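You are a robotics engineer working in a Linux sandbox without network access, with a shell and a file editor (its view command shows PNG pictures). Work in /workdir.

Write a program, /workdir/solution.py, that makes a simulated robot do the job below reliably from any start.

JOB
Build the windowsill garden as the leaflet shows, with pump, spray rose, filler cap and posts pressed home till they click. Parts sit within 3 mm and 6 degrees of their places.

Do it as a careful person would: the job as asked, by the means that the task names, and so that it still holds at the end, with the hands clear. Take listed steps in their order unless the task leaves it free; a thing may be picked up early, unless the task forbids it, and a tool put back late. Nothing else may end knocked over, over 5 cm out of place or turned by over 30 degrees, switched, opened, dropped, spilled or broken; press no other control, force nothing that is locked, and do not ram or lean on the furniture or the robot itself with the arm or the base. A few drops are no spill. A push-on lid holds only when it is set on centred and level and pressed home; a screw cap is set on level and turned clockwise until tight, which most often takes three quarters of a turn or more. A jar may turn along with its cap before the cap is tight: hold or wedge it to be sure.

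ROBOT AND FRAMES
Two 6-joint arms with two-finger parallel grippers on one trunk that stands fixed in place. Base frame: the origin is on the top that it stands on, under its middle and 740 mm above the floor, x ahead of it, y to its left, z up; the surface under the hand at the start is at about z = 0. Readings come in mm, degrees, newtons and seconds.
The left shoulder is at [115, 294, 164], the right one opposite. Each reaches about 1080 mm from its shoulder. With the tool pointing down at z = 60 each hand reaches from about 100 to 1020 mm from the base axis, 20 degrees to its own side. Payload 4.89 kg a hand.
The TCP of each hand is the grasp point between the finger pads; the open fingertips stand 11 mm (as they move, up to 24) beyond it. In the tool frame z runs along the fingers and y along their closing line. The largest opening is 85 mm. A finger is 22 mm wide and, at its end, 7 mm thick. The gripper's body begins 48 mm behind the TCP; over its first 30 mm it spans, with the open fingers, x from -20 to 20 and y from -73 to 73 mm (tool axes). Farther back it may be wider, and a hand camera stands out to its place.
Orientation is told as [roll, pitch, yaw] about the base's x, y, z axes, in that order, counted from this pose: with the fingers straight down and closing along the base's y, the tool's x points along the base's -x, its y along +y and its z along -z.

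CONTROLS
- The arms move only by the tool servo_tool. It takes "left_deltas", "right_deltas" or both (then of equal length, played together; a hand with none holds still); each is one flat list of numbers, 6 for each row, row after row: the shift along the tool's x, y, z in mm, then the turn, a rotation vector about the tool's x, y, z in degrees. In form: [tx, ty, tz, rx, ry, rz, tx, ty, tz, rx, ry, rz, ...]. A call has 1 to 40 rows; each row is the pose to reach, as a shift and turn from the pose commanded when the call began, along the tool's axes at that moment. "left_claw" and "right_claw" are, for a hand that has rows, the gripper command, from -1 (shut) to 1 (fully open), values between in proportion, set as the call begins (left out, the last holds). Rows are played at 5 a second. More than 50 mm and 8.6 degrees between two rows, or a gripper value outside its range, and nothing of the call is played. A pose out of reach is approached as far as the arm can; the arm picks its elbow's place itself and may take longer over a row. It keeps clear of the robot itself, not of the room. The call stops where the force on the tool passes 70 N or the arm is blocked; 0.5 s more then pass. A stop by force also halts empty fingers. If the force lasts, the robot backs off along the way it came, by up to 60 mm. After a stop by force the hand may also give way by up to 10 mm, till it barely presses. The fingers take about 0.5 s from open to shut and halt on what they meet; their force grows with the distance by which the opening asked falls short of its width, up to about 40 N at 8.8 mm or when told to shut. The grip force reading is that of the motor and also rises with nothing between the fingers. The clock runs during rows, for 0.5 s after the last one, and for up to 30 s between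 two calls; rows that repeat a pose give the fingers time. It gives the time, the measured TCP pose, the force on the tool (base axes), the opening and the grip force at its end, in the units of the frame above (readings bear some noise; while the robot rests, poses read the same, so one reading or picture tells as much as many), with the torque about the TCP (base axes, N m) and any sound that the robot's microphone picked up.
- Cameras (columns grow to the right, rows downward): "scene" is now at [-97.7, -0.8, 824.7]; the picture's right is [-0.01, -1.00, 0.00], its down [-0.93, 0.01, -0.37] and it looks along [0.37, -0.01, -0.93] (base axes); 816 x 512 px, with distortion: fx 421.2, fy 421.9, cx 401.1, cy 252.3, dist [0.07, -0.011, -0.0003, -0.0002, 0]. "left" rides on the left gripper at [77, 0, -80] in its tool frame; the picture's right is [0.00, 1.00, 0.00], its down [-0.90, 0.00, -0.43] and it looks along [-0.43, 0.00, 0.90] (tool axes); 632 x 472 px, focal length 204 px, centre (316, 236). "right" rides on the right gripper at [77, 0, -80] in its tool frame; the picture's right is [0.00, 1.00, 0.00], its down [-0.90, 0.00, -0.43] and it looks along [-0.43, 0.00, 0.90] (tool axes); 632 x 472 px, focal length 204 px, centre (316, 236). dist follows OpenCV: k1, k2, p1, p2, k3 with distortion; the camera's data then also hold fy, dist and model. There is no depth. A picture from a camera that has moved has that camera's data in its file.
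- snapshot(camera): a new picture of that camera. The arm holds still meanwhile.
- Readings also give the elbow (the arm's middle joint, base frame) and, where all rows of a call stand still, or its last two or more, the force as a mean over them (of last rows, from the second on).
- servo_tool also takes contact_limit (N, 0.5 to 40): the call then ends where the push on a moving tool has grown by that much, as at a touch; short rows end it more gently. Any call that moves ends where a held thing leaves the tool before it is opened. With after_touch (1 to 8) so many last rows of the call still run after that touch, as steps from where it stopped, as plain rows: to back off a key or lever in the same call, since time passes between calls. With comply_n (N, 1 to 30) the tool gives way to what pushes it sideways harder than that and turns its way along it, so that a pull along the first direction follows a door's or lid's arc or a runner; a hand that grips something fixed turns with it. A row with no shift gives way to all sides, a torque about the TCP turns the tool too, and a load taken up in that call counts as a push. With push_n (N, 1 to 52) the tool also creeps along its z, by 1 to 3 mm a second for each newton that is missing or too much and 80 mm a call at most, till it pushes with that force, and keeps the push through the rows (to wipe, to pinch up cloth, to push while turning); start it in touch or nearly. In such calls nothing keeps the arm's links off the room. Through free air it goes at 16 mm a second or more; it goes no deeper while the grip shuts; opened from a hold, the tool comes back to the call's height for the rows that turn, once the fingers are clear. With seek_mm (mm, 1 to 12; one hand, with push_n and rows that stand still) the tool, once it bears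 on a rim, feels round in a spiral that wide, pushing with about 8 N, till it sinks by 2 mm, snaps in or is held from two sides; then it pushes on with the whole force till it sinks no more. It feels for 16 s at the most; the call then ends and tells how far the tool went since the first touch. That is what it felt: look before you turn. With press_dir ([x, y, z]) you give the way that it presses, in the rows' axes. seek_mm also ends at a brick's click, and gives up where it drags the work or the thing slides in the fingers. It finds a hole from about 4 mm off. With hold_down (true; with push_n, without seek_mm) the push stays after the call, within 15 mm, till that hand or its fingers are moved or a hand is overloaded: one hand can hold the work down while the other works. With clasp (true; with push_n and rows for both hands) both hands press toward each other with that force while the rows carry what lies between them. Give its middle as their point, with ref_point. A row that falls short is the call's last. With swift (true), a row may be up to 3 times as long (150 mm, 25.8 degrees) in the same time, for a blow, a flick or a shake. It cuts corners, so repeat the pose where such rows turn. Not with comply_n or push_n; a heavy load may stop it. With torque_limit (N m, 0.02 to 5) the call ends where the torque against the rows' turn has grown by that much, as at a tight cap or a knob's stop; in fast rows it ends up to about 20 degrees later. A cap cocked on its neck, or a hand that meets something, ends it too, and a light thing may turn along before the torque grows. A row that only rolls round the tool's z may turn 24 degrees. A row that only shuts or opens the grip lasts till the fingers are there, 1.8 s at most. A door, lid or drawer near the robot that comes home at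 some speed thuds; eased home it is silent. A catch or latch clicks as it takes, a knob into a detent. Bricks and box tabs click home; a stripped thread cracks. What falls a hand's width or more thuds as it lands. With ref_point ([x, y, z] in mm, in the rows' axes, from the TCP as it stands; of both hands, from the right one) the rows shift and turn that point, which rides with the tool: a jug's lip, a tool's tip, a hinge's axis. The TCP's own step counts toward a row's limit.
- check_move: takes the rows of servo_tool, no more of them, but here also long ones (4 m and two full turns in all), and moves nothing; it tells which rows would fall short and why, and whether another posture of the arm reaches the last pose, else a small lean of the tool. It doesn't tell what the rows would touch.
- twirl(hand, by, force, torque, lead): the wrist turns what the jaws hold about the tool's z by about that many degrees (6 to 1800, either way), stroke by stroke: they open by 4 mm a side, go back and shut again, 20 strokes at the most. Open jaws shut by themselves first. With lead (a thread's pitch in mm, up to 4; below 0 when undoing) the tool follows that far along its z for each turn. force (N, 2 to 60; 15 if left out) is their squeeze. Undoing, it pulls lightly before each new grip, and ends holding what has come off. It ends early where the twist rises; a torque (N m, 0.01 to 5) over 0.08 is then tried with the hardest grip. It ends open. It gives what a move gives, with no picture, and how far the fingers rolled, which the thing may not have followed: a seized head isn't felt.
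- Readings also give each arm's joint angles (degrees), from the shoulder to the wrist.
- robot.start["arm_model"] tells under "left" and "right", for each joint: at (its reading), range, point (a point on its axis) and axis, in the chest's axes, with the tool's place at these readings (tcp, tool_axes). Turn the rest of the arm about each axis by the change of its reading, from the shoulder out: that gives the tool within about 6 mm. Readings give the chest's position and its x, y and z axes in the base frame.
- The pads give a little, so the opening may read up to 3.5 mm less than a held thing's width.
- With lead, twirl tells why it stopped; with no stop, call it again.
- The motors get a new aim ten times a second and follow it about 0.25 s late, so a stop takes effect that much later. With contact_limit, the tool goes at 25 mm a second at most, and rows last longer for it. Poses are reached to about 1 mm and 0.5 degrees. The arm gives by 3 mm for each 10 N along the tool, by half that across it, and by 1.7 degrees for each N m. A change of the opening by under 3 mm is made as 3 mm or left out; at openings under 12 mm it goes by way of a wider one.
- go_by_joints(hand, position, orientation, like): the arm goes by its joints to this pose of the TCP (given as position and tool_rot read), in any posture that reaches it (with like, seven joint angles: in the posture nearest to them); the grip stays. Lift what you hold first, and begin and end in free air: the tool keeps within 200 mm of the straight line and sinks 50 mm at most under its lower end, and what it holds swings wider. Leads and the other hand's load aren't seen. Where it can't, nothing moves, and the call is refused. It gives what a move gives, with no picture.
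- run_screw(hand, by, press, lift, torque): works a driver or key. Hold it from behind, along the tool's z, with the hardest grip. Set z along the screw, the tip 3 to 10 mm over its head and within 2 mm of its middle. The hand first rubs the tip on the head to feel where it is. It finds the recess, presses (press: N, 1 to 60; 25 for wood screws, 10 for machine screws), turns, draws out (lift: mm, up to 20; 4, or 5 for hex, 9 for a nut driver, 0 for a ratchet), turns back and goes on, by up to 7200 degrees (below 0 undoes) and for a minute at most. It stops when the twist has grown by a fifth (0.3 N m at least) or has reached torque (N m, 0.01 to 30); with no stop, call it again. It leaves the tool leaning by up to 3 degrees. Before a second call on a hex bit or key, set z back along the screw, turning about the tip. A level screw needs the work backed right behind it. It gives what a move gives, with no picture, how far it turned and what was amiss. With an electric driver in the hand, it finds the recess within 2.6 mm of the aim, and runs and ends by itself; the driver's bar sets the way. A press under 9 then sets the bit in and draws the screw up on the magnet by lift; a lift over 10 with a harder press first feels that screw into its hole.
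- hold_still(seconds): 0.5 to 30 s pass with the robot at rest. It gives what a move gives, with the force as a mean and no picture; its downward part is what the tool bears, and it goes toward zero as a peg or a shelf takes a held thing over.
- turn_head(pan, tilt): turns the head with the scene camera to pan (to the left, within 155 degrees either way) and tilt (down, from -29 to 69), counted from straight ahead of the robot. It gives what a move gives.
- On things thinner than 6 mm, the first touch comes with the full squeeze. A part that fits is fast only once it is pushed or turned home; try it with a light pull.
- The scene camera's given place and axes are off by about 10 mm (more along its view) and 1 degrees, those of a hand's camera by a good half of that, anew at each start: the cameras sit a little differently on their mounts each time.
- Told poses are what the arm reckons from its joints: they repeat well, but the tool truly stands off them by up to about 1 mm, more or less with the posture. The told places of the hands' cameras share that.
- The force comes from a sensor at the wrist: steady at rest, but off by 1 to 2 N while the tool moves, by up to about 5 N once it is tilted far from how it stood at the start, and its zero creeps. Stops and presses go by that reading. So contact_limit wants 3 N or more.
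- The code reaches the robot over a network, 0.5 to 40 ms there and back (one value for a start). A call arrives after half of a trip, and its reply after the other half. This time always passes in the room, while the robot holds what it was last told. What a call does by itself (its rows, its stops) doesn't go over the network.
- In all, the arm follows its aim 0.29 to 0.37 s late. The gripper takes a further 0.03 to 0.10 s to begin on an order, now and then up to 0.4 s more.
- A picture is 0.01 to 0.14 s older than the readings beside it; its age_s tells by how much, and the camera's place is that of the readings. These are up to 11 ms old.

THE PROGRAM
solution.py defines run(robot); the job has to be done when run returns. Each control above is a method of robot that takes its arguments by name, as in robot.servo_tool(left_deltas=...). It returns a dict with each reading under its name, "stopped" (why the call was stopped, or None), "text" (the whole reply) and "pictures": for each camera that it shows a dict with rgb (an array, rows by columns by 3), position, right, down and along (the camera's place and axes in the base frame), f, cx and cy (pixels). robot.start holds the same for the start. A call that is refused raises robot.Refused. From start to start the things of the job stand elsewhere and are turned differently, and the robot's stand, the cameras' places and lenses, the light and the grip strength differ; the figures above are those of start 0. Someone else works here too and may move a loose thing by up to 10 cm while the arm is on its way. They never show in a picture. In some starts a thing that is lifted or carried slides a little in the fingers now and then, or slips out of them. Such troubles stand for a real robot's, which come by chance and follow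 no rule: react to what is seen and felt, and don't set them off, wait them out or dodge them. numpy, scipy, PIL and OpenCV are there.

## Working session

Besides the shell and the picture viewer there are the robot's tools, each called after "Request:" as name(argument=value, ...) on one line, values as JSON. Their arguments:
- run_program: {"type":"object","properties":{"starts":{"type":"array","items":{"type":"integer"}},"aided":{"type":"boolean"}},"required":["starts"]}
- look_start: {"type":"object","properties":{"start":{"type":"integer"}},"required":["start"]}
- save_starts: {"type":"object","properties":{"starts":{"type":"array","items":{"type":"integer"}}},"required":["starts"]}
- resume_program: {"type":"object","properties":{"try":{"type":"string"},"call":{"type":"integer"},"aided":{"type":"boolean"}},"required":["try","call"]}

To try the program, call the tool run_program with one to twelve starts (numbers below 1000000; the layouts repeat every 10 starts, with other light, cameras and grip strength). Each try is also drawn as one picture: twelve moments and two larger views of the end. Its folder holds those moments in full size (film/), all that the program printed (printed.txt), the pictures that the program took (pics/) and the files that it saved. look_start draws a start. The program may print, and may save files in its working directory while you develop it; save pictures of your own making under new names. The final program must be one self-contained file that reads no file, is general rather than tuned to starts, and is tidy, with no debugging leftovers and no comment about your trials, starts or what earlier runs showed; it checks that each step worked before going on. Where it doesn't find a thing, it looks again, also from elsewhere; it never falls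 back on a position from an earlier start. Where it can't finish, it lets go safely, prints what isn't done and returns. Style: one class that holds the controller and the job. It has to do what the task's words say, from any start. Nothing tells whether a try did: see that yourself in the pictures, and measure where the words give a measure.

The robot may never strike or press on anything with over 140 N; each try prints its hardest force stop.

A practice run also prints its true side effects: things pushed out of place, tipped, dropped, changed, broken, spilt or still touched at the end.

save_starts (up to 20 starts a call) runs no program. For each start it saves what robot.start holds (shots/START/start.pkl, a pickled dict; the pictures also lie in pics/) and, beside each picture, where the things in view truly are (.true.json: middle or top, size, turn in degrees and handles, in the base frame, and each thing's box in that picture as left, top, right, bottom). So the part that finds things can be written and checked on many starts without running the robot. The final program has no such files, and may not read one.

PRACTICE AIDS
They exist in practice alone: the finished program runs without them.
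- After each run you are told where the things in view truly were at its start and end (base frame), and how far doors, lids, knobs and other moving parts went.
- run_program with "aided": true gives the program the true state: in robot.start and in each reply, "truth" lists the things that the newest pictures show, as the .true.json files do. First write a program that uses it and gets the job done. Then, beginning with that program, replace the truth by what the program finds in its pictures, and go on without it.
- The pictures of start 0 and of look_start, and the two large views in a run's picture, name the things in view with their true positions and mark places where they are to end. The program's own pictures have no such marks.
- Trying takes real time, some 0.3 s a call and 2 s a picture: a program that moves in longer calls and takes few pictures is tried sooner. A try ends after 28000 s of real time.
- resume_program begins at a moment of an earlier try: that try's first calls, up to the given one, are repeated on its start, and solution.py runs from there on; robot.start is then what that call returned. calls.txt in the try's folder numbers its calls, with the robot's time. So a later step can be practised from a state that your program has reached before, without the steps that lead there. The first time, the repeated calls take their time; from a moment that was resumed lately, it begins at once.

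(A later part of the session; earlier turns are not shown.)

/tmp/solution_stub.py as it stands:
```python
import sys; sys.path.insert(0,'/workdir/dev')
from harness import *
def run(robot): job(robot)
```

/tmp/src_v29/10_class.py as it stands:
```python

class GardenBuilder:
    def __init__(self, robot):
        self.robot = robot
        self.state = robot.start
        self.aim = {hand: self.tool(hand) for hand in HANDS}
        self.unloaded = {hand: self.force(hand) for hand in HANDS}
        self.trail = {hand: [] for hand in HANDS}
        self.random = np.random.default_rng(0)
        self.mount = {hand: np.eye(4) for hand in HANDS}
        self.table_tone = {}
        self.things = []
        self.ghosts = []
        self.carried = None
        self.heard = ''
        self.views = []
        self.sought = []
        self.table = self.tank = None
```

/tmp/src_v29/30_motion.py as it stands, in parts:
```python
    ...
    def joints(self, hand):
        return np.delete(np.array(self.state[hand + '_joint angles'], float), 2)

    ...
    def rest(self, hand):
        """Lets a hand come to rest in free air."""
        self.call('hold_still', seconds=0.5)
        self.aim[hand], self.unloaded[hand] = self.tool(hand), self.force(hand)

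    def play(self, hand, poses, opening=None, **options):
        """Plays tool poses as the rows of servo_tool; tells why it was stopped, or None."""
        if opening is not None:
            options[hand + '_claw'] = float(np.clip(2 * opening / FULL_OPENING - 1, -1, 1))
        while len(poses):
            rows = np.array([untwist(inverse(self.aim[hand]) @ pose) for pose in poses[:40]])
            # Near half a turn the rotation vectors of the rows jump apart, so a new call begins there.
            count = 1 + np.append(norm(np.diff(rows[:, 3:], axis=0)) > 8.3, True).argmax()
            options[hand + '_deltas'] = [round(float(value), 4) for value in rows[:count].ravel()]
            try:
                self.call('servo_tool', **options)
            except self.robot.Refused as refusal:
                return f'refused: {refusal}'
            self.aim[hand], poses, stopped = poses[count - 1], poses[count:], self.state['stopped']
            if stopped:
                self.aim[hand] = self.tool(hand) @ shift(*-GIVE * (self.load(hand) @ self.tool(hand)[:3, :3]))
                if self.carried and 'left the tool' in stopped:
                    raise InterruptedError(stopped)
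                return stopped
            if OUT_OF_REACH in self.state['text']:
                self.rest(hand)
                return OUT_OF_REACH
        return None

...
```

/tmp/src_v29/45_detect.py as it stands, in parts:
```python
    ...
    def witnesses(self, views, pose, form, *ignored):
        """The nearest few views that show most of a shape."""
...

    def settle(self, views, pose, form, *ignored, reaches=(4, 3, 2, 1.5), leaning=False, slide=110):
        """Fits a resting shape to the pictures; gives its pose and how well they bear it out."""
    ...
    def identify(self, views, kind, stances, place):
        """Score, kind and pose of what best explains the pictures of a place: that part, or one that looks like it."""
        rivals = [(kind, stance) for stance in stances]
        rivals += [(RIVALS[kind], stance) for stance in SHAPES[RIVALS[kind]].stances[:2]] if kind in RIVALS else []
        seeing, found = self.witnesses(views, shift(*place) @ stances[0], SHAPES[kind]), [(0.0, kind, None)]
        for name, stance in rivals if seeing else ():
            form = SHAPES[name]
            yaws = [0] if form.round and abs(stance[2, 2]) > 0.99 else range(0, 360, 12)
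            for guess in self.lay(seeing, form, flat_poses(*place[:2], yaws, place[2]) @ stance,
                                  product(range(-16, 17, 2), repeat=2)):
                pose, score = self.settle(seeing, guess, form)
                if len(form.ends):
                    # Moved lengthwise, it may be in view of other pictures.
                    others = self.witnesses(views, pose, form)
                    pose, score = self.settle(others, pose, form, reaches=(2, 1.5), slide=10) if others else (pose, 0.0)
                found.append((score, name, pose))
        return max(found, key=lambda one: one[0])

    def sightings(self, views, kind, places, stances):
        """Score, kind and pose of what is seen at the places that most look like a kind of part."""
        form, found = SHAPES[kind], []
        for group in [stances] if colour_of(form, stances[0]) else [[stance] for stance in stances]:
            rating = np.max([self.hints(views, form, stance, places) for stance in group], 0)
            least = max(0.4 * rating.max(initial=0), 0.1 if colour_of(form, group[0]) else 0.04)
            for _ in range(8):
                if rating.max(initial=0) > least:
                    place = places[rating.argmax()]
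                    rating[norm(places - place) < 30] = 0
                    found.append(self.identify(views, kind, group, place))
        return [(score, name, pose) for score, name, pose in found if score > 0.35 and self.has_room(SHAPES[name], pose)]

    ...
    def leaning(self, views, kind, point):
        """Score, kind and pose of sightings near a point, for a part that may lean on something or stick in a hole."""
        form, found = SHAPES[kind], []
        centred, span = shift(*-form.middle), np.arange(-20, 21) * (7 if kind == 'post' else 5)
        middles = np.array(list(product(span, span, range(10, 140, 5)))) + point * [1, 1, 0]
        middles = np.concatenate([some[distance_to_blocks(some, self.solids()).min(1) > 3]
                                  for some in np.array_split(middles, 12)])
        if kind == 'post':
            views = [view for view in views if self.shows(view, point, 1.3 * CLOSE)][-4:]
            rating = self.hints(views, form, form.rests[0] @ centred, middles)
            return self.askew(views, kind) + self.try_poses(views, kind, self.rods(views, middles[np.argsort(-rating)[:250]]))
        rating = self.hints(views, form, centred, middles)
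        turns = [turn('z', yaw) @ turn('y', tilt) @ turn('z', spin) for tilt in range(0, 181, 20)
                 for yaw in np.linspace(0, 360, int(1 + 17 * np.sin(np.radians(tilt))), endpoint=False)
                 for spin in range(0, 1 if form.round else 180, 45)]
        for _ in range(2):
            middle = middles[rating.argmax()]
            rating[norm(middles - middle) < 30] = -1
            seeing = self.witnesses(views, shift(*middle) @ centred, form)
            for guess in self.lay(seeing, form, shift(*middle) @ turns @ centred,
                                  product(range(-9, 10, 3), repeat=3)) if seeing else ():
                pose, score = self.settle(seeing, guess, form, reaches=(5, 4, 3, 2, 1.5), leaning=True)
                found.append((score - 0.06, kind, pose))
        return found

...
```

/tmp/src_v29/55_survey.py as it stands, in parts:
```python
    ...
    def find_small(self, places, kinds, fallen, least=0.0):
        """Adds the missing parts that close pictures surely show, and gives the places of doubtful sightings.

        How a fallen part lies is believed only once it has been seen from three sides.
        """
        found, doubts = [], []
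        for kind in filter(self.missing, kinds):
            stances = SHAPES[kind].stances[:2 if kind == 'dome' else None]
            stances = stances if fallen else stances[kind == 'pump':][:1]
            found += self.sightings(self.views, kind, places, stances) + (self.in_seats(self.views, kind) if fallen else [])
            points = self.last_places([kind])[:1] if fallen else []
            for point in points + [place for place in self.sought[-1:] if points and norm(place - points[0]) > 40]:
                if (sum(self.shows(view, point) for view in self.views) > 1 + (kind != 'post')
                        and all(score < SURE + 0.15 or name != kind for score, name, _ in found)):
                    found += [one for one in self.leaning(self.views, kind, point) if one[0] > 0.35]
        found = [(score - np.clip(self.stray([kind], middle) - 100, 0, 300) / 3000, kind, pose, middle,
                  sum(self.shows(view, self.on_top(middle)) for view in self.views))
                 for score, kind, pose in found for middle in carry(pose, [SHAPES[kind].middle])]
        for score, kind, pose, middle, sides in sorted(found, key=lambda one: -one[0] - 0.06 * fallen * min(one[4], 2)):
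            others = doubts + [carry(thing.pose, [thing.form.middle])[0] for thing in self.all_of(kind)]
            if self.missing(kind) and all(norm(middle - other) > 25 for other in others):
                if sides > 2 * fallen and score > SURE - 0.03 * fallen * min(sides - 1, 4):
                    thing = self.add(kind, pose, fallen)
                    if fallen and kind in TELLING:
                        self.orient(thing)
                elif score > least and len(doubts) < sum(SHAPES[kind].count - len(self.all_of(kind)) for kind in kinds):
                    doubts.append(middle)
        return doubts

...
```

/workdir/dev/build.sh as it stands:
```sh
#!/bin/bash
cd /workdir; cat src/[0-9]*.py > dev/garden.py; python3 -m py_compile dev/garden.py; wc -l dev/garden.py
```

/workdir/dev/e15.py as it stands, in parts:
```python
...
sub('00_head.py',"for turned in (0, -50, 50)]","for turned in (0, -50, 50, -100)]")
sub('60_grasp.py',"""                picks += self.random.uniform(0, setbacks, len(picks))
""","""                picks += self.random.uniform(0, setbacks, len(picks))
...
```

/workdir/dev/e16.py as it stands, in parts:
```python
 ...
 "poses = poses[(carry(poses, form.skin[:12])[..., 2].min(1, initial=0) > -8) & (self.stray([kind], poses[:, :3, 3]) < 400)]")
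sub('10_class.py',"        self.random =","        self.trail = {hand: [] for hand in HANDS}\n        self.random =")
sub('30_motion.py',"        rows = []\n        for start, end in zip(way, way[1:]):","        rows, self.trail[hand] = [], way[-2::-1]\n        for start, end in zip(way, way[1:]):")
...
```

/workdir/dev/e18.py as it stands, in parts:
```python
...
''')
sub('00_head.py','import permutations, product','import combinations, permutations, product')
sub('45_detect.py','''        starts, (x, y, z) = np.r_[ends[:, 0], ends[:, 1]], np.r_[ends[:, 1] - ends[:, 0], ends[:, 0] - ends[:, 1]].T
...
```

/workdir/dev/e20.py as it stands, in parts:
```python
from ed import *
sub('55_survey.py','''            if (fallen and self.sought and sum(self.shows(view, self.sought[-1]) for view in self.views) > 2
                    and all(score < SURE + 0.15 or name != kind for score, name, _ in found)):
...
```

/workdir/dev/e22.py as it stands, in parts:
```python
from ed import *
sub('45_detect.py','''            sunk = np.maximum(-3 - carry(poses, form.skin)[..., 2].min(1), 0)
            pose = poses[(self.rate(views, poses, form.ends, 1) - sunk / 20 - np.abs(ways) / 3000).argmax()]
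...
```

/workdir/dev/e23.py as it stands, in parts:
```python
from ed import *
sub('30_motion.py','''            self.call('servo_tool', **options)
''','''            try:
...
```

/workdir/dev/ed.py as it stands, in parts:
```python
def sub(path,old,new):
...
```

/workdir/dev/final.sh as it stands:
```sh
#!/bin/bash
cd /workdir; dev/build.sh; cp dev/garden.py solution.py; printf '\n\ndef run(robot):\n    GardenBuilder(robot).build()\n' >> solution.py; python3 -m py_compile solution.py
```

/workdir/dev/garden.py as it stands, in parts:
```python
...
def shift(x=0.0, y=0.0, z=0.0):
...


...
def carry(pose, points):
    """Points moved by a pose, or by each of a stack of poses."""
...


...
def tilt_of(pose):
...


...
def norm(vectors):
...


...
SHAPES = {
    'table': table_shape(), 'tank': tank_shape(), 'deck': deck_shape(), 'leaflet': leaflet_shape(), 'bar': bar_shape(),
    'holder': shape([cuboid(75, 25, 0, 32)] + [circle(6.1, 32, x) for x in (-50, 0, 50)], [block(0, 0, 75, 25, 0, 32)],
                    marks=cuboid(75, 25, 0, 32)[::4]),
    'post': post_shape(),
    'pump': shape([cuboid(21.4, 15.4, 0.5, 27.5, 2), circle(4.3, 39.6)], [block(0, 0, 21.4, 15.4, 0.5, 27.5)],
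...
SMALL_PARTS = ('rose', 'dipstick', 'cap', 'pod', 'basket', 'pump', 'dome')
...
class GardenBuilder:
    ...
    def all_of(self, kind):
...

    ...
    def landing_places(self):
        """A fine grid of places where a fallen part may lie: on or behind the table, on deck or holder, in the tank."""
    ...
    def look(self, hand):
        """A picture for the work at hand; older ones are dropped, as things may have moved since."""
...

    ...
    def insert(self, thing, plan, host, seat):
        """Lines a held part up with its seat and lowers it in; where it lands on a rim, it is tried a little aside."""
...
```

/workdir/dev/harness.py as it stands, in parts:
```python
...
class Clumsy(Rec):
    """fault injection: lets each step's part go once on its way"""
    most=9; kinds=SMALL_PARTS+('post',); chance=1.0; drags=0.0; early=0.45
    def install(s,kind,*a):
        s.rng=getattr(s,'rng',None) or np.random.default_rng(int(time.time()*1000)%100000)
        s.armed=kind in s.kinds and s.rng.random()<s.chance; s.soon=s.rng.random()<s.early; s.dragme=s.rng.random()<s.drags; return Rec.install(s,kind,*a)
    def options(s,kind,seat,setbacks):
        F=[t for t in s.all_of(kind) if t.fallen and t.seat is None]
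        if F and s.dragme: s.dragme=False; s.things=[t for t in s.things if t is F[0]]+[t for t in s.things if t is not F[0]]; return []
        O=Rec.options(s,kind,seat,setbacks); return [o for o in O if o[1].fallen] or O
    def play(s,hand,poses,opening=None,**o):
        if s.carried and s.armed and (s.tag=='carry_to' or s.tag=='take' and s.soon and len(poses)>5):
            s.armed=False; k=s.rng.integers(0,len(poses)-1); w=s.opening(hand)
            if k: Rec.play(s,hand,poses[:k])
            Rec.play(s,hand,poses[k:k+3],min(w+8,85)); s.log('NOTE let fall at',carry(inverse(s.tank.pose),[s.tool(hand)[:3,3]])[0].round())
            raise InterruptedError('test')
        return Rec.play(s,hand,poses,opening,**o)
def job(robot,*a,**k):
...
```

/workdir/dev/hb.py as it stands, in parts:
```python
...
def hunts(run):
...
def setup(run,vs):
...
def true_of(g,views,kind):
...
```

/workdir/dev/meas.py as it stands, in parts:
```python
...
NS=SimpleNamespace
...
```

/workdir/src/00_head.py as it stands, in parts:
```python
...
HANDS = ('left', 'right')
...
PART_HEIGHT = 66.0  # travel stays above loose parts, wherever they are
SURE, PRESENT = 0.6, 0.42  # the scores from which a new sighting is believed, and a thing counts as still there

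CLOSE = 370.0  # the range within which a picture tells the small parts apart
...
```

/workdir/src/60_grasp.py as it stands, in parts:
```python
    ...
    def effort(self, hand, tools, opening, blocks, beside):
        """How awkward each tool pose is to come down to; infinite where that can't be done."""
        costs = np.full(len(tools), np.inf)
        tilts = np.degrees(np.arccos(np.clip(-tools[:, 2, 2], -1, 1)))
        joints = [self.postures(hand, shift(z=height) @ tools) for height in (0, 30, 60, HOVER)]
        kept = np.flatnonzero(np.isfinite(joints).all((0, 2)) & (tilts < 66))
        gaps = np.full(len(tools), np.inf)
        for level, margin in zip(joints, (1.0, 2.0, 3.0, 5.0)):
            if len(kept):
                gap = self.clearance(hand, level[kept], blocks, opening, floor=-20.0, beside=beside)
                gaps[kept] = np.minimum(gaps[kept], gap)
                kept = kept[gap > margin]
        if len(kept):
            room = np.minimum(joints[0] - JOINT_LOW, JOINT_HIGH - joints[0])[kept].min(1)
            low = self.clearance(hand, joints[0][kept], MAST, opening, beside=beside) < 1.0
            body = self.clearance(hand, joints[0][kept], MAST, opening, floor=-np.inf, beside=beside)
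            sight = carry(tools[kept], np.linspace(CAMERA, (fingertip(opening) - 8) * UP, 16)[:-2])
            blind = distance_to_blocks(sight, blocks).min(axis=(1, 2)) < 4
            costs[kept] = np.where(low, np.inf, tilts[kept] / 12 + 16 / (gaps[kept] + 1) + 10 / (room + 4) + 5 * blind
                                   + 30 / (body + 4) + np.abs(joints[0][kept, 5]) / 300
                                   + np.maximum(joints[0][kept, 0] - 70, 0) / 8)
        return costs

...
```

```bash
cd /workdir/dev && export OMP_NUM_THREADS=1 && cat > /tmp/e4.py <<'EOF'
from ed import *
sub('45_detect.py','''        return max(found, key=lambda one: one[0])
''','''        return self.recheck(views, *max(found, key=lambda one: one[0]), 1)

    def recheck(self, views, score, kind, pose, count):
        """A fit may end in view of other pictures than it began with; so many of these have to bear it out, too."""
        seeing = self.witnesses(views, pose, SHAPES[kind], *self.all_of('deck')) if score > FAINT else []
        again = self.settle(seeing, pose, SHAPES[kind], reaches=(1.5,), slide=0)[1] if len(seeing) >= count else 0.0
        return min(score, again + 0.04), kind, pose
''')
sub('45_detect.py','''found.append((score - 0.06, kind, pose))''','''found.append(self.recheck(views, score - 0.06, kind, pose, 2))''')
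sub('45_detect.py','''if score > 0.35 and''','''if score > FAINT and''')
sub('55_survey.py','''if one[0] > 0.35]''','''if one[0] > FAINT]''')
sub('00_head.py','''SURE, PRESENT = 0.6, 0.42  # the scores from which a new sighting is believed, and a thing counts as still there
''','''# The scores from which a sighting is believed, a thing counts as still there, and a sighting gets a second look.
SURE, PRESENT, FAINT = 0.6, 0.42, 0.35
''')
sub('10_class.py','''        self.random =''','''        self.balks = {hand: [] for hand in HANDS}
        self.random =''')
sub('30_motion.py','''                self.rest(hand)
                return OUT''','''                self.rest(hand)
                self.balks[hand].append(self.joints(hand))
                return OUT''')
sub('60_grasp.py','''        if len(kept):
            room =''','''        if len(kept):
            # The robot has its own idea of what is too near to itself.
            balked = np.any([np.abs(joints - balk).max(2).min(0)[kept] < 10 for balk in self.balks[hand]], 0)
            room =''')
sub('60_grasp.py','''+ np.maximum(joints[0][kept, 0] - 70, 0) / 8)''','''+ np.maximum(joints[0][kept, 0] - 70, 0) / 8 + 8 * balked)''')
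EOF
PYTHONPATH=. python3 /tmp/e4.py; ./build.sh; cat > t83.py <<'EOF'
"""replay the last find_small of every hunt; show how recheck changed the best scores"""
from hb import *
old=GardenBuilder.recheck; log=[]
def rc(s,views,score,kind,pose,count):
    r=old(s,views,score,kind,pose,count)
    if score>0.48: log.append((score,r[0],kind,carry(pose,[SHAPES[kind].middle])[0],count))
    return r
GardenBuilder.recheck=rc
for run in sys.argv[1:]:
    last=None
    for kind,vs,fall in hunts(run):
        if kind not in SMALL_PARTS or len(vs)<3 or len(vs)>8: continue
        g,views=setup(run,vs); c,tilt=true_of(g,views,kind)
        if c is None or last is not None and norm(c-last)<3: continue
        last=c; g.ghosts=[NS(kind=kind,form=SHAPES[kind],pose=shift(*fall))]; g.sought=[c]; log.clear(); n=len(g.things)
        g.find_small(g.landing_places(),[kind],True); new=g.things[n:]
        print(run[-3:],kind,len(vs),f't{tilt}',*[f'OK t{tilt_of(t.pose):.0f}' if norm(carry(t.pose,[t.form.middle])[0]-c)<15+20*(kind=='dipstick') else 'WRONG' for t in new] or ['none'],
              *[f"{'T' if norm(m-c)<20 else 'F'}{n}:{a:.2f}>{b:.2f}" for a,b,k,m,n in log if b<a-0.005 and k==kind][:6],flush=True)
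EOF
(timeout 560 python3 t83.py 025_start70 025_start71 025_start73 029_start110 029_start112 024_start60 024_start62 021_start42 021_start43 > /tmp/a1 2>&1 &  timeout 560 python3 t83.py 025_start74 025_start76 025_start77 024_start64 024_start68 021_start45 021_start47 >/tmp/a2 2>&1; wait); cat /tmp/a1 /tmp/a2
```

```text
2064 dev/garden.py
t70 basket 3 t180 OK t180 F1:0.78>0.04 F1:0.80>0.04 F1:0.82>0.04
t70 basket 3 t78 OK t75 F1:0.81>0.04 F1:0.77>0.04
t70 pod 3 t87 OK t86 F1:0.68>0.04 F1:0.86>0.04 F1:0.81>0.04
t70 pod 3 t87 OK t86 F1:0.75>0.04
t70 dome 8 t0 OK t0 F1:0.54>0.48
t71 basket 3 t0 OK t0 F1:0.62>0.04 F1:0.79>0.04 F1:0.77>0.04 F1:0.78>0.04
t71 basket 3 t0 OK t0 F1:0.76>0.04 F1:0.80>0.04 F1:0.52>0.04
t71 basket 3 t77 OK t75 F1:0.78>0.04 F1:0.49>0.04
t71 basket 3 t78 OK t75
t71 basket 3 t180 OK t180 F1:0.74>0.04 F1:0.78>0.04 F1:0.71>0.04
t71 basket 3 t77 OK t75 F1:0.52>0.04 F1:0.85>0.04
t71 dome 3 t0 OK t0 F1:0.61>0.04 F1:0.56>0.04 F1:0.53>0.04 F1:0.50>0.04
t71 dome 3 t0 OK t0
t73 basket 3 t77 OK t75 F1:0.68>0.04 F1:0.63>0.04 F1:0.85>0.04
t73 basket 3 t0 OK t0 F1:0.79>0.04 F1:0.83>0.04 F1:0.82>0.04
t73 pod 3 t0 OK t0 F1:0.51>0.04 F1:0.79>0.04
t73 pod 3 t0 OK t0 F1:0.85>0.04 F1:0.79>0.04 F1:0.81>0.04
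t73 pod 3 t0 OK t0 F1:0.85>0.04 F1:0.63>0.16 F1:0.88>0.04
110 pump 3 t90 OK t90
110 pump 3 t0 OK t0
110 pump 5 t82 OK t81
110 pump 3 t90 OK t90
112 pump 4 t90 none F1:0.50>0.36
t60 basket 4 t180 OK t180 F1:0.82>0.04 F1:0.76>0.04 F1:0.78>0.04
t60 pod 3 t87 OK t86
t60 dome 3 t180 OK t0 F1:0.73>0.04 F1:0.55>0.04
t62 basket 3 t0 OK t0 F1:0.79>0.04 F1:0.48>0.43
t62 basket 3 t0 OK t0 F1:0.79>0.04 F1:0.81>0.04
t62 pod 3 t87 OK t86 F1:0.76>0.04 F1:0.86>0.04
t62 dome 8 t90 OK t98 F1:0.62>0.04 F1:0.55>0.04
t42 pump 3 t90 OK t90 F1:0.54>0.04
t42 pump 3 t135 OK t137 F1:0.60>0.04 F1:0.57>0.04 F2:0.57>0.04 F2:0.56>0.04 F2:0.53>0.04 F2:0.57>0.04
t42 pump 3 t0 OK t0 F1:0.53>0.04
t42 rose 3 t180 OK t180
t42 dipstick 3 t0 OK t0
t42 basket 3 t77 OK t75
t42 basket 3 t77 OK t75
t42 pod 3 t87 OK t86 F1:0.59>0.04 F1:0.85>0.04
t42 pod 3 t87 OK t86 F1:0.58>0.04
t42 dome 3 t0 OK t0 F1:0.50>0.49
t42 dome 5 t180 OK t0 F1:0.53>0.04 F1:0.63>0.04 F1:0.56>0.04
t42 dome 3 t0 OK t0
t43 pump 3 t90 OK t90 F1:0.55>0.46 F1:0.60>0.43
t43 dipstick 3 t85 OK t85 F1:0.68>0.04 F1:0.68>0.04
t43 basket 4 t77 OK t75 F1:0.70>0.04 F1:0.72>0.04
t43 basket 3 t180 OK t178
t43 pod 3 t87 OK t86 F1:0.57>0.04 F1:0.90>0.04
t43 pod 4 t87 OK t86 F1:0.90>0.04
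t74 basket 3 t77 OK t75 F1:0.79>0.04
t74 pod 3 t0 OK t0 F1:0.54>0.04 F1:0.85>0.04 F1:0.50>0.04 F1:0.79>0.04 F1:0.81>0.04
t76 basket 3 t0 OK t0 F1:0.79>0.04 F1:0.82>0.04 F1:0.82>0.04
t76 basket 3 t77 OK t75 F1:0.82>0.04 F1:0.85>0.04
t76 dome 3 t0 OK t0 F1:0.53>0.14 F1:0.54>0.45 F1:0.84>0.25 F1:0.50>0.43
t77 pod 3 t87 OK t86 F1:0.57>0.04 F1:0.74>0.04 F1:0.73>0.04
t77 pod 3 t87 OK t86 F1:0.75>0.04 F1:0.86>0.04 F1:0.82>0.04
t77 dome 3 t0 OK t0 F1:0.79>0.04
t64 basket 3 t0 OK t0 F1:0.83>0.04 F1:0.80>0.04
t64 pod 3 t87 OK t86 F1:0.85>0.04 F1:0.86>0.04 F1:0.88>0.04
t64 dome 3 t90 OK t90 F1:0.65>0.32 F1:0.56>0.04
t64 dome 3 t0 OK t0 F1:0.57>0.04 F1:0.66>0.22
t68 pod 5 t0 OK t0 F1:0.51>0.38
t68 dome 5 t180 OK t0 F1:0.63>0.04 F1:0.56>0.04
t45 pump 3 t90 OK t90
t45 dipstick 3 t0 OK t0 F1:0.49>0.20
t45 basket 3 t0 OK t0 F1:0.83>0.04 F1:0.72>0.04
t47 pump 3 t90 OK t90 F1:0.76>0.04 F1:0.54>0.04
t47 pump 3 t0 OK t0
t47 rose 3 t75 OK t74
t47 cap 6 t0 OK t0
t47 dipstick 3 t85 OK t85 F1:0.49>0.36
t47 dipstick 4 t85 OK t85 F1:0.48>0.30
t47 basket 3 t77 OK t75 F1:0.79>0.04
t47 basket 3 t180 OK t180 F1:0.78>0.04
t47 basket 3 t77 OK t75
t47 pod 3 t87 OK t86 F1:0.77>0.04
t47 pod 3 t87 OK t86
t47 pod 4 t87 OK t86 F1:0.53>0.04 F2:0.50>0.04
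t47 pod 4 t87 OK t88 F1:0.49>0.04 F2:0.49>0.04 F2:0.49>0.37 F2:0.50>0.04
t47 pod 4 t87 OK t86 F1:0.50>0.19 F1:0.71>0.04
```

```bash
cd /workdir/dev && export OMP_NUM_THREADS=1 && timeout 300 python3 t10.py 3 2>&1 | tail -4 | cut -c1-200; rm -rf /tmp/src_v30; cp -r ../src /tmp/src_v30; cp /tmp/solution_stub.py ../solution.py
```

```text
3 pum>R19t52 pumR3 ros>R12t15 rosR3 decR3 capR4 dipR5 basR5 basR5 basL5 bas>R19t42 basR5 podR4 podR5 pod>R14t15 podR4 pod>R16t30 podR4 domR4 domR3 domR3 domL3 posR2 posR2 barL6p-125 19s
```

Request:
run_program(starts=[120,121,124,126,129], aided=true)

```text
start 120: the program ran to its end; ended at 1275 s after 769 calls; force stops 0; side effects: none; picture: runs/030_start120/film.png
truly, at the start (base frame, mm): planting deck middle [363.0, -183.0, 16.0], turned -127.0 degrees; slotted basket middle [300.0, 443.0, 23.0], turned -37.0 degrees; cress pod middle [511.0, 323.0, 32.0], turned 44.0 degrees; growing dome middle [233.0, 376.0, 22.0], turned 19.0 degrees; slotted basket middle [568.0, 579.0, 23.0], turned 11.0 degrees; cress pod middle [404.0, 333.0, 32.0], turned -10.0 degrees; growing dome middle [79.0, 174.0, 22.0], turned 120.0 degrees; slotted basket middle [589.0, 418.0, 23.0], turned 68.0 degrees; cress pod middle [178.0, 261.0, 32.0], turned 117.0 degrees; growing dome middle [72.0, 59.0, 22.0], turned -138.0 degrees; slotted basket middle [619.0, 327.0, 23.0], turned -3.0 degrees; cress pod middle [508.0, 205.0, 32.0], turned -52.0 degrees; growing dome middle [183.0, -126.0, 22.0], turned 21.0 degrees; dipstick middle [300.0, 268.0, 35.0], turned 13.0 degrees; lamp bar middle [-76.0, -142.0, 8.0], turned -48.0 degrees; small pump middle [484.0, 41.0, 16.0], turned -137.0 degrees
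truly, at the end (base frame, mm): planting deck middle [322.0, 91.0, 77.0], turned -139.0 degrees; slotted basket middle [270.0, 2.0, 62.0], turned -87.0 degrees; cress pod middle [376.0, 180.0, 74.0], turned 24.0 degrees; growing dome middle [270.0, 2.0, 95.0], turned 74.0 degrees; slotted basket middle [376.0, 179.0, 62.0], turned -38.0 degrees; cress pod middle [226.0, 52.0, 74.0], turned -74.0 degrees; growing dome middle [225.0, 53.0, 95.0], turned 145.0 degrees; slotted basket middle [226.0, 52.0, 62.0], turned 5.0 degrees; cress pod middle [270.0, 3.0, 74.0], turned 53.0 degrees; growing dome middle [418.0, 130.0, 95.0], turned -53.0 degrees; slotted basket middle [418.0, 130.0, 62.0], turned 23.0 degrees; cress pod middle [418.0, 130.0, 74.0], turned -87.0 degrees; growing dome middle [375.0, 180.0, 95.0], turned -13.0 degrees; dipstick middle [294.0, 124.0, 53.0], turned 9.0 degrees; lamp bar middle [321.0, 90.0, 180.0], turned -139.0 degrees; filler cap middle [351.0, 58.0, 83.0], turned 81.0 degrees
survey True sim 197s real 431s cpu 112s mem 354MB calls 74 pics 22 []
sim 1275s real 2154s cpu 153s mem 354MB calls 769 pics 163

start 121: the program ran to its end; ended at 1816 s after 1052 calls; force stops 0; side effects: none; picture: runs/030_start121/film.png
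truly, at the start (base frame, mm): planting deck middle [471.0, -465.0, 16.0], turned 96.0 degrees; slotted basket middle [772.0, 80.0, 23.0], turned -33.0 degrees; cress pod middle [1015.0, 18.0, 32.0], turned -66.0 degrees; growing dome middle [405.0, 54.0, 22.0], turned 66.0 degrees; slotted basket middle [851.0, -140.0, 23.0], turned 179.0 degrees; cress pod middle [1082.0, -122.0, 32.0], turned 118.0 degrees; growing dome middle [550.0, -2.0, 22.0], turned -162.0 degrees; slotted basket middle [754.0, -69.0, 23.0], turned -52.0 degrees; cress pod middle [866.0, -223.0, 32.0], turned -68.0 degrees; growing dome middle [290.0, -388.0, 22.0], turned -118.0 degrees; slotted basket middle [928.0, -64.0, 23.0], turned 126.0 degrees; cress pod middle [1010.0, -111.0, 32.0], turned 18.0 degrees; growing dome middle [263.0, -72.0, 22.0], turned -9.0 degrees; dipstick middle [154.0, -44.0, 35.0], turned -80.0 degrees; lamp bar middle [133.0, -241.0, 8.0], turned -5.0 degrees; small pump middle [787.0, -225.0, 16.0], turned -38.0 degrees
truly, at the end (base frame, mm): planting deck middle [517.0, -183.0, 77.0], turned 174.0 degrees; slotted basket middle [610.0, -226.0, 62.0], turned -39.0 degrees; cress pod middle [422.0, -140.0, 74.0], turned -86.0 degrees; growing dome middle [416.0, -205.0, 95.0], turned -164.0 degrees; slotted basket middle [423.0, -140.0, 62.0], turned 127.0 degrees; cress pod middle [417.0, -204.0, 74.0], turned 67.0 degrees; growing dome middle [619.0, -161.0, 95.0], turned -168.0 degrees; slotted basket middle [618.0, -161.0, 62.0], turned -58.0 degrees; cress pod middle [618.0, -162.0, 74.0], turned -59.0 degrees; growing dome middle [424.0, -140.0, 95.0], turned -19.0 degrees; slotted basket middle [416.0, -205.0, 62.0], turned 134.0 degrees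; cress pod middle [611.0, -226.0, 74.0], turned 12.0 degrees; growing dome middle [610.0, -226.0, 95.0], turned 18.0 degrees; dipstick middle [522.0, -139.0, 53.0], turned -71.0 degrees; lamp bar middle [516.0, -182.0, 180.0], turned 174.0 degrees; filler cap middle [512.0, -227.0, 83.0], turned 26.0 degrees
survey True sim 196s real 440s cpu 125s mem 351MB calls 78 pics 23 []
sim 1816s real 2925s cpu 269s mem 351MB calls 1052 pics 216

start 124: the program ran to its end; ended at 1547 s after 881 calls; force stops 0; side effects: none; picture: runs/030_start124/film.png
truly, at the start (base frame, mm): planting deck middle [406.0, -96.0, 16.0], turned -121.0 degrees; slotted basket middle [271.0, 243.0, 23.0], turned 84.0 degrees; cress pod middle [424.0, 397.0, 32.0], turned 178.0 degrees; growing dome middle [211.0, -190.0, 22.0], turned -147.0 degrees; slotted basket middle [445.0, 606.0, 23.0], turned -77.0 degrees; cress pod middle [559.0, 432.0, 32.0], turned 21.0 degrees; growing dome middle [-46.0, -319.0, 22.0], turned 163.0 degrees; slotted basket middle [379.0, 341.0, 23.0], turned 37.0 degrees; cress pod middle [234.0, 328.0, 32.0], turned 95.0 degrees; growing dome middle [160.0, 210.0, 22.0], turned 126.0 degrees; slotted basket middle [660.0, 501.0, 23.0], turned -52.0 degrees; cress pod middle [345.0, 465.0, 32.0], turned -3.0 degrees; growing dome middle [105.0, 111.0, 22.0], turned -61.0 degrees; dipstick middle [16.0, 94.0, 35.0], turned -147.0 degrees; lamp bar middle [93.0, -299.0, 8.0], turned 140.0 degrees; small pump middle [626.0, 356.0, 16.0], turned 96.0 degrees
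truly, at the end (base frame, mm): planting deck middle [306.0, 89.0, 77.0], turned 48.0 degrees; slotted basket middle [347.0, 184.0, 62.0], turned 116.0 degrees; cress pod middle [216.0, 38.0, 74.0], turned 121.0 degrees; growing dome middle [216.0, 39.0, 95.0], turned -129.0 degrees; slotted basket middle [266.0, -6.0, 62.0], turned -165.0 degrees; cress pod middle [267.0, -6.0, 74.0], turned -35.0 degrees; growing dome middle [347.0, 184.0, 95.0], turned -120.0 degrees; slotted basket middle [395.0, 140.0, 62.0], turned -77.0 degrees; cress pod middle [347.0, 185.0, 74.0], turned 53.0 degrees; growing dome middle [396.0, 140.0, 95.0], turned 69.0 degrees; slotted basket middle [215.0, 39.0, 62.0], turned -95.0 degrees; cress pod middle [396.0, 139.0, 74.0], turned -60.0 degrees; growing dome middle [267.0, -6.0, 95.0], turned -28.0 degrees; dipstick middle [338.0, 60.0, 53.0], turned -115.0 degrees; lamp bar middle [306.0, 90.0, 180.0], turned 48.0 degrees; filler cap middle [273.0, 119.0, 83.0], turned 50.0 degrees
survey True sim 252s real 517s cpu 136s mem 373MB calls 84 pics 24 []
sim 1547s real 2577s cpu 214s mem 373MB calls 881 pics 183

start 126: the program ran to its end; ended at 1355 s after 818 calls; force stops 0; side effects: none; picture: runs/030_start126/film.png
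truly, at the start (base frame, mm): planting deck middle [364.0, -97.0, 16.0], turned -133.0 degrees; slotted basket middle [221.0, 259.0, 23.0], turned 8.0 degrees; cress pod middle [654.0, 361.0, 32.0], turned 14.0 degrees; growing dome middle [156.0, -158.0, 22.0], turned 60.0 degrees; slotted basket middle [292.0, 406.0, 23.0], turned -45.0 degrees; cress pod middle [494.0, 378.0, 32.0], turned 106.0 degrees; growing dome middle [-75.0, -62.0, 22.0], turned -40.0 degrees; slotted basket middle [430.0, 331.0, 23.0], turned 131.0 degrees; cress pod middle [517.0, 463.0, 32.0], turned -74.0 degrees; growing dome middle [-38.0, 94.0, 22.0], turned -19.0 degrees; slotted basket middle [575.0, 294.0, 23.0], turned -140.0 degrees; cress pod middle [479.0, 263.0, 32.0], turned -17.0 degrees; growing dome middle [98.0, -253.0, 22.0], turned 75.0 degrees; dipstick middle [118.0, 177.0, 35.0], turned -47.0 degrees; lamp bar middle [-176.0, -189.0, 8.0], turned -80.0 degrees; small pump middle [202.0, 347.0, 16.0], turned -76.0 degrees
truly, at the end (base frame, mm): planting deck middle [252.0, 92.0, 77.0], turned 38.0 degrees; slotted basket middle [308.0, 178.0, 62.0], turned -13.0 degrees; cress pod middle [155.0, 56.0, 74.0], turned -39.0 degrees; growing dome middle [196.0, 6.0, 95.0], turned 98.0 degrees; slotted basket middle [349.0, 127.0, 62.0], turned -66.0 degrees; cress pod middle [308.0, 178.0, 74.0], turned 70.0 degrees; growing dome middle [308.0, 179.0, 95.0], turned -31.0 degrees; slotted basket middle [155.0, 56.0, 62.0], turned 124.0 degrees; cress pod middle [349.0, 126.0, 74.0], turned -126.0 degrees; growing dome middle [155.0, 56.0, 95.0], turned 4.0 degrees; slotted basket middle [196.0, 5.0, 62.0], turned 168.0 degrees; cress pod middle [196.0, 6.0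, 74.0], turned -9.0 degrees; growing dome middle [350.0, 127.0, 95.0], turned 113.0 degrees; dipstick middle [279.0, 57.0, 53.0], turned 7.0 degrees; lamp bar middle [251.0, 92.0, 180.0], turned -142.0 degrees; filler cap middle [225.0, 126.0, 83.0], turned 21.0 degrees
survey True sim 226s real 472s cpu 126s mem 373MB calls 85 pics 24 []
sim 1355s real 2290s cpu 172s mem 373MB calls 818 pics 170

start 129: the program ran to its end; ended at 1491 s after 922 calls; force stops 0; side effects: none; picture: runs/030_start129/film.png
truly, at the start (base frame, mm): planting deck middle [414.0, -327.0, 16.0], turned -139.0 degrees; slotted basket middle [1028.0, 185.0, 23.0], turned -52.0 degrees; cress pod middle [964.0, 120.0, 32.0], turned 14.0 degrees; slotted basket middle [812.0, 281.0, 23.0], turned -178.0 degrees; cress pod middle [1055.0, -2.0, 32.0], turned -90.0 degrees; growing dome middle [296.0, 3.0, 22.0], turned 169.0 degrees; slotted basket middle [661.0, 212.0, 23.0], turned 105.0 degrees; cress pod middle [963.0, -107.0, 32.0], turned 0.0 degrees; growing dome middle [55.0, -99.0, 22.0], turned 108.0 degrees; slotted basket middle [787.0, 106.0, 23.0], turned -19.0 degrees; cress pod middle [688.0, 113.0, 32.0], turned 174.0 degrees; growing dome middle [378.0, 101.0, 22.0], turned 119.0 degrees; dipstick middle [557.0, 63.0, 35.0], turned 61.0 degrees; lamp bar middle [156.0, -92.0, 8.0], turned -82.0 degrees; small pump middle [834.0, -109.0, 16.0], turned 24.0 degrees; spray rose middle [798.0, -11.0, 13.0], turned -21.0 degrees
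truly, at the end (base frame, mm): planting deck middle [553.0, -78.0, 77.0], turned -173.0 degrees; slotted basket middle [460.0, -122.0, 62.0], turned -61.0 degrees; cress pod middle [654.0, -100.0, 74.0], turned 7.0 degrees; growing dome middle [460.0, -122.0, 95.0], turned -133.0 degrees; slotted basket middle [646.0, -34.0, 62.0], turned 159.0 degrees; cress pod middle [460.0, -122.0, 74.0], turned -98.0 degrees; growing dome middle [646.0, -35.0, 95.0], turned 176.0 degrees; slotted basket middle [452.0, -56.0, 62.0], turned 82.0 degrees; cress pod middle [452.0, -56.0, 74.0], turned 36.0 degrees; growing dome middle [452.0, -57.0, 95.0], turned 85.0 degrees; slotted basket middle [654.0, -99.0, 62.0], turned -43.0 degrees; cress pod middle [646.0, -35.0, 74.0], turned 166.0 degrees; growing dome middle [654.0, -99.0, 95.0], turned 95.0 degrees; dipstick middle [548.0, -35.0, 53.0], turned 53.0 degrees; lamp bar middle [552.0, -78.0, 180.0], turned 7.0 degrees; filler cap middle [558.0, -121.0, 83.0], turned -175.0 degrees
survey True sim 233s real 473s cpu 125s mem 388MB calls 90 pics 26 []
sim 1492s real 2409s cpu 187s mem 388MB calls 922 pics 188
```

```bash
cd /workdir && dev/final.sh; cd runs; python3 ../dev/brief.py 030_start120 030_start121 030_start124 030_start126 030_start129 | grep -vE "^\[[0-9]+ t[0-9]+\] [0-9]+ [a-z]+: take\([LR] [0-9.]+s\) -?[0-9.]+ (ver\.[0-9]+|SNAP press28\([0-9]+\))( \|.*)?$" | grep -v "^survey" | cut -c1-520
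```

```text
2064 dev/garden.py
== 030_start120
[74 t197] 0 pump: take(L 26.6r) -1.0 take(L 3.6s) 1.23 SNAP press28(15) | -1,-0 z6
[132 t318] 1 rose: take(R 3.6s) SNAP -0.4 press28(3)
== 030_start121
[78 t196] 0 pump: take(R 28.4r)=RAISED lose(pump) recover... <found pump [ 778. -228.   15.] tilt90 true[776.0, -234.0, 16.0]t90> hunt(pump) seek take(R 29.8r) 0.09 take(R 19.3r) -2.9 take(R 3.0s) 1.00 SNAP press28(19) | 0,0 z6
[416 t754] 8 basket: take(R 14.0r) -0.1 take(R 4.9s) 0.42 ver.89 | 99,33 z39
[504 t885] 10 pod: take(R 16.6r) -0.3 take(R 4.7s) 0.33 ver.92 | -97,33 z42
[560 t975] 11 pod: take(L 18.9r) -0.0 take(L 4.5s) <slid [-0.2  0.6  2.3] 0.0> -0.6 ver.93 | 99,-33 z42
[617 t1069] 12 pod: take(R 20.6r) 0.22 take(R 5.4s) -0.9 ver.87 | 98,32 z42
[706 t1204] 14 dome: take(R 2.6s) carry_to=RAISED lose(dome) recover... <found dome [589. -85.  22.] tilt0 true[589.0, -85.0, 22.0]t180> hunt(dome) seek take(R 2.9s) -0.2 ver.8 | -97,34 z73
[764 t1299] 15 dome: -4.2 press0(0) lid=F take(L 4.7s) -0.5 ver.81 | 97,-33 z73
[806 t1375] 16 dome: take(L 34.1r) 0.81 lose(dome)... <found dome [519.  99.  28.] tilt90 true[519.0, 99.0, 28.0]t90> hunt(dome) seek take(L 17.0r) 0.59 -0.6 press0(5) lid=T take(L 2.4s)=RAISED lose(dome) recover... <found dome [693.  93.  22.] tilt0 true[693.0, 93.0, 22.0]t0> hunt(dome) seek -0.7 press0(5) lid=T take(L 2.4s) -0.7 ver.79 | 98,33 z73
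== 030_start124
[84 t252] 0 pump: take(L 29.3r) 0.00 take(L 20.7r) -0.0 take(L 3.5s) 1.95 SNAP press28(26) | -0,1 z6
[167 t400] 1 rose: take(L 13.5r) 0.01 take(L 3.2s) 10.5 2.09 SNAP press28(9) | 1,0 z34
[399 t749] 7 basket: lose(basket) take(R 5.3s)=False... <found basket [294. 346.  30.] tilt0 true[295.0, 346.0, 23.0]t0> hunt(basket) seek take(R 6.8s) 0.26 ver.87 | 96,-33 z39
[813 t1418] 19 bar: take(L 24.4r) 1.40 take(L 3.3s) 0.64 ver.88 | 0,1 z172
== 030_start126
[85 t226] 0 pump: take(L 40.2r) 0.01 take(L 32.2r) 0.56 take(L 9.5s) 1.30 SNAP press28(15) | -0,1 z6
[235 t498] 3 cap: take(L 4.4s) 0.81 press28(25) 0.63 SNAP press52(29)
== 030_start129
[90 t233] 0 pump: take(L 30.8r) 0.02 take(L 19.3r) -1.5 take(L 3.4s) 1.68 press28(31) 1.68 SNAP press52(33) | -0,0 z6
[425 t738] 8 basket: take(L 17.1r) -0.0 take(L 4.7s) 0.02 ver.73 | 97,33 z39
[513 t868] 10 pod: take(L 13.7r) -0.0 take(L 4.4s) -0.5 ver.84 | -98,34 z42
[569 t957] 11 pod: take(R 17.1r) -0.3 take(R 4.4s) -0.0 ver.89 | 98,-34 z42
[626 t1049] 12 pod: take(L 21.4r) 0.27 take(L 4.6s) 0.11 ver.82 | 97,33 z42
```

```bash
cd /workdir/dev && python3 - <<'EOF'
s=open('harness.py').read()
s=s.replace("most=9; kinds=","most=14; times=1; kinds=")
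s=s.replace("s.armed=kind in s.kinds and s.rng.random()<s.chance;","s.armed=s.times*(kind in s.kinds and s.rng.random()<s.chance);")
s=s.replace("s.armed=False; k=s.rng","s.armed-=1; s.soon=s.rng.random()<s.early; k=s.rng")
open('harness.py','w').write(s)
EOF
cat > ../solution.py <<'EOF'
import sys; sys.path.insert(0,'/workdir/dev')
from harness import *
Clumsy.kinds=('post','bar'); Clumsy.times=2; Clumsy.early=0.35
def run(robot): job(robot,cls=Clumsy)
EOF
```

```text
(no output)
```

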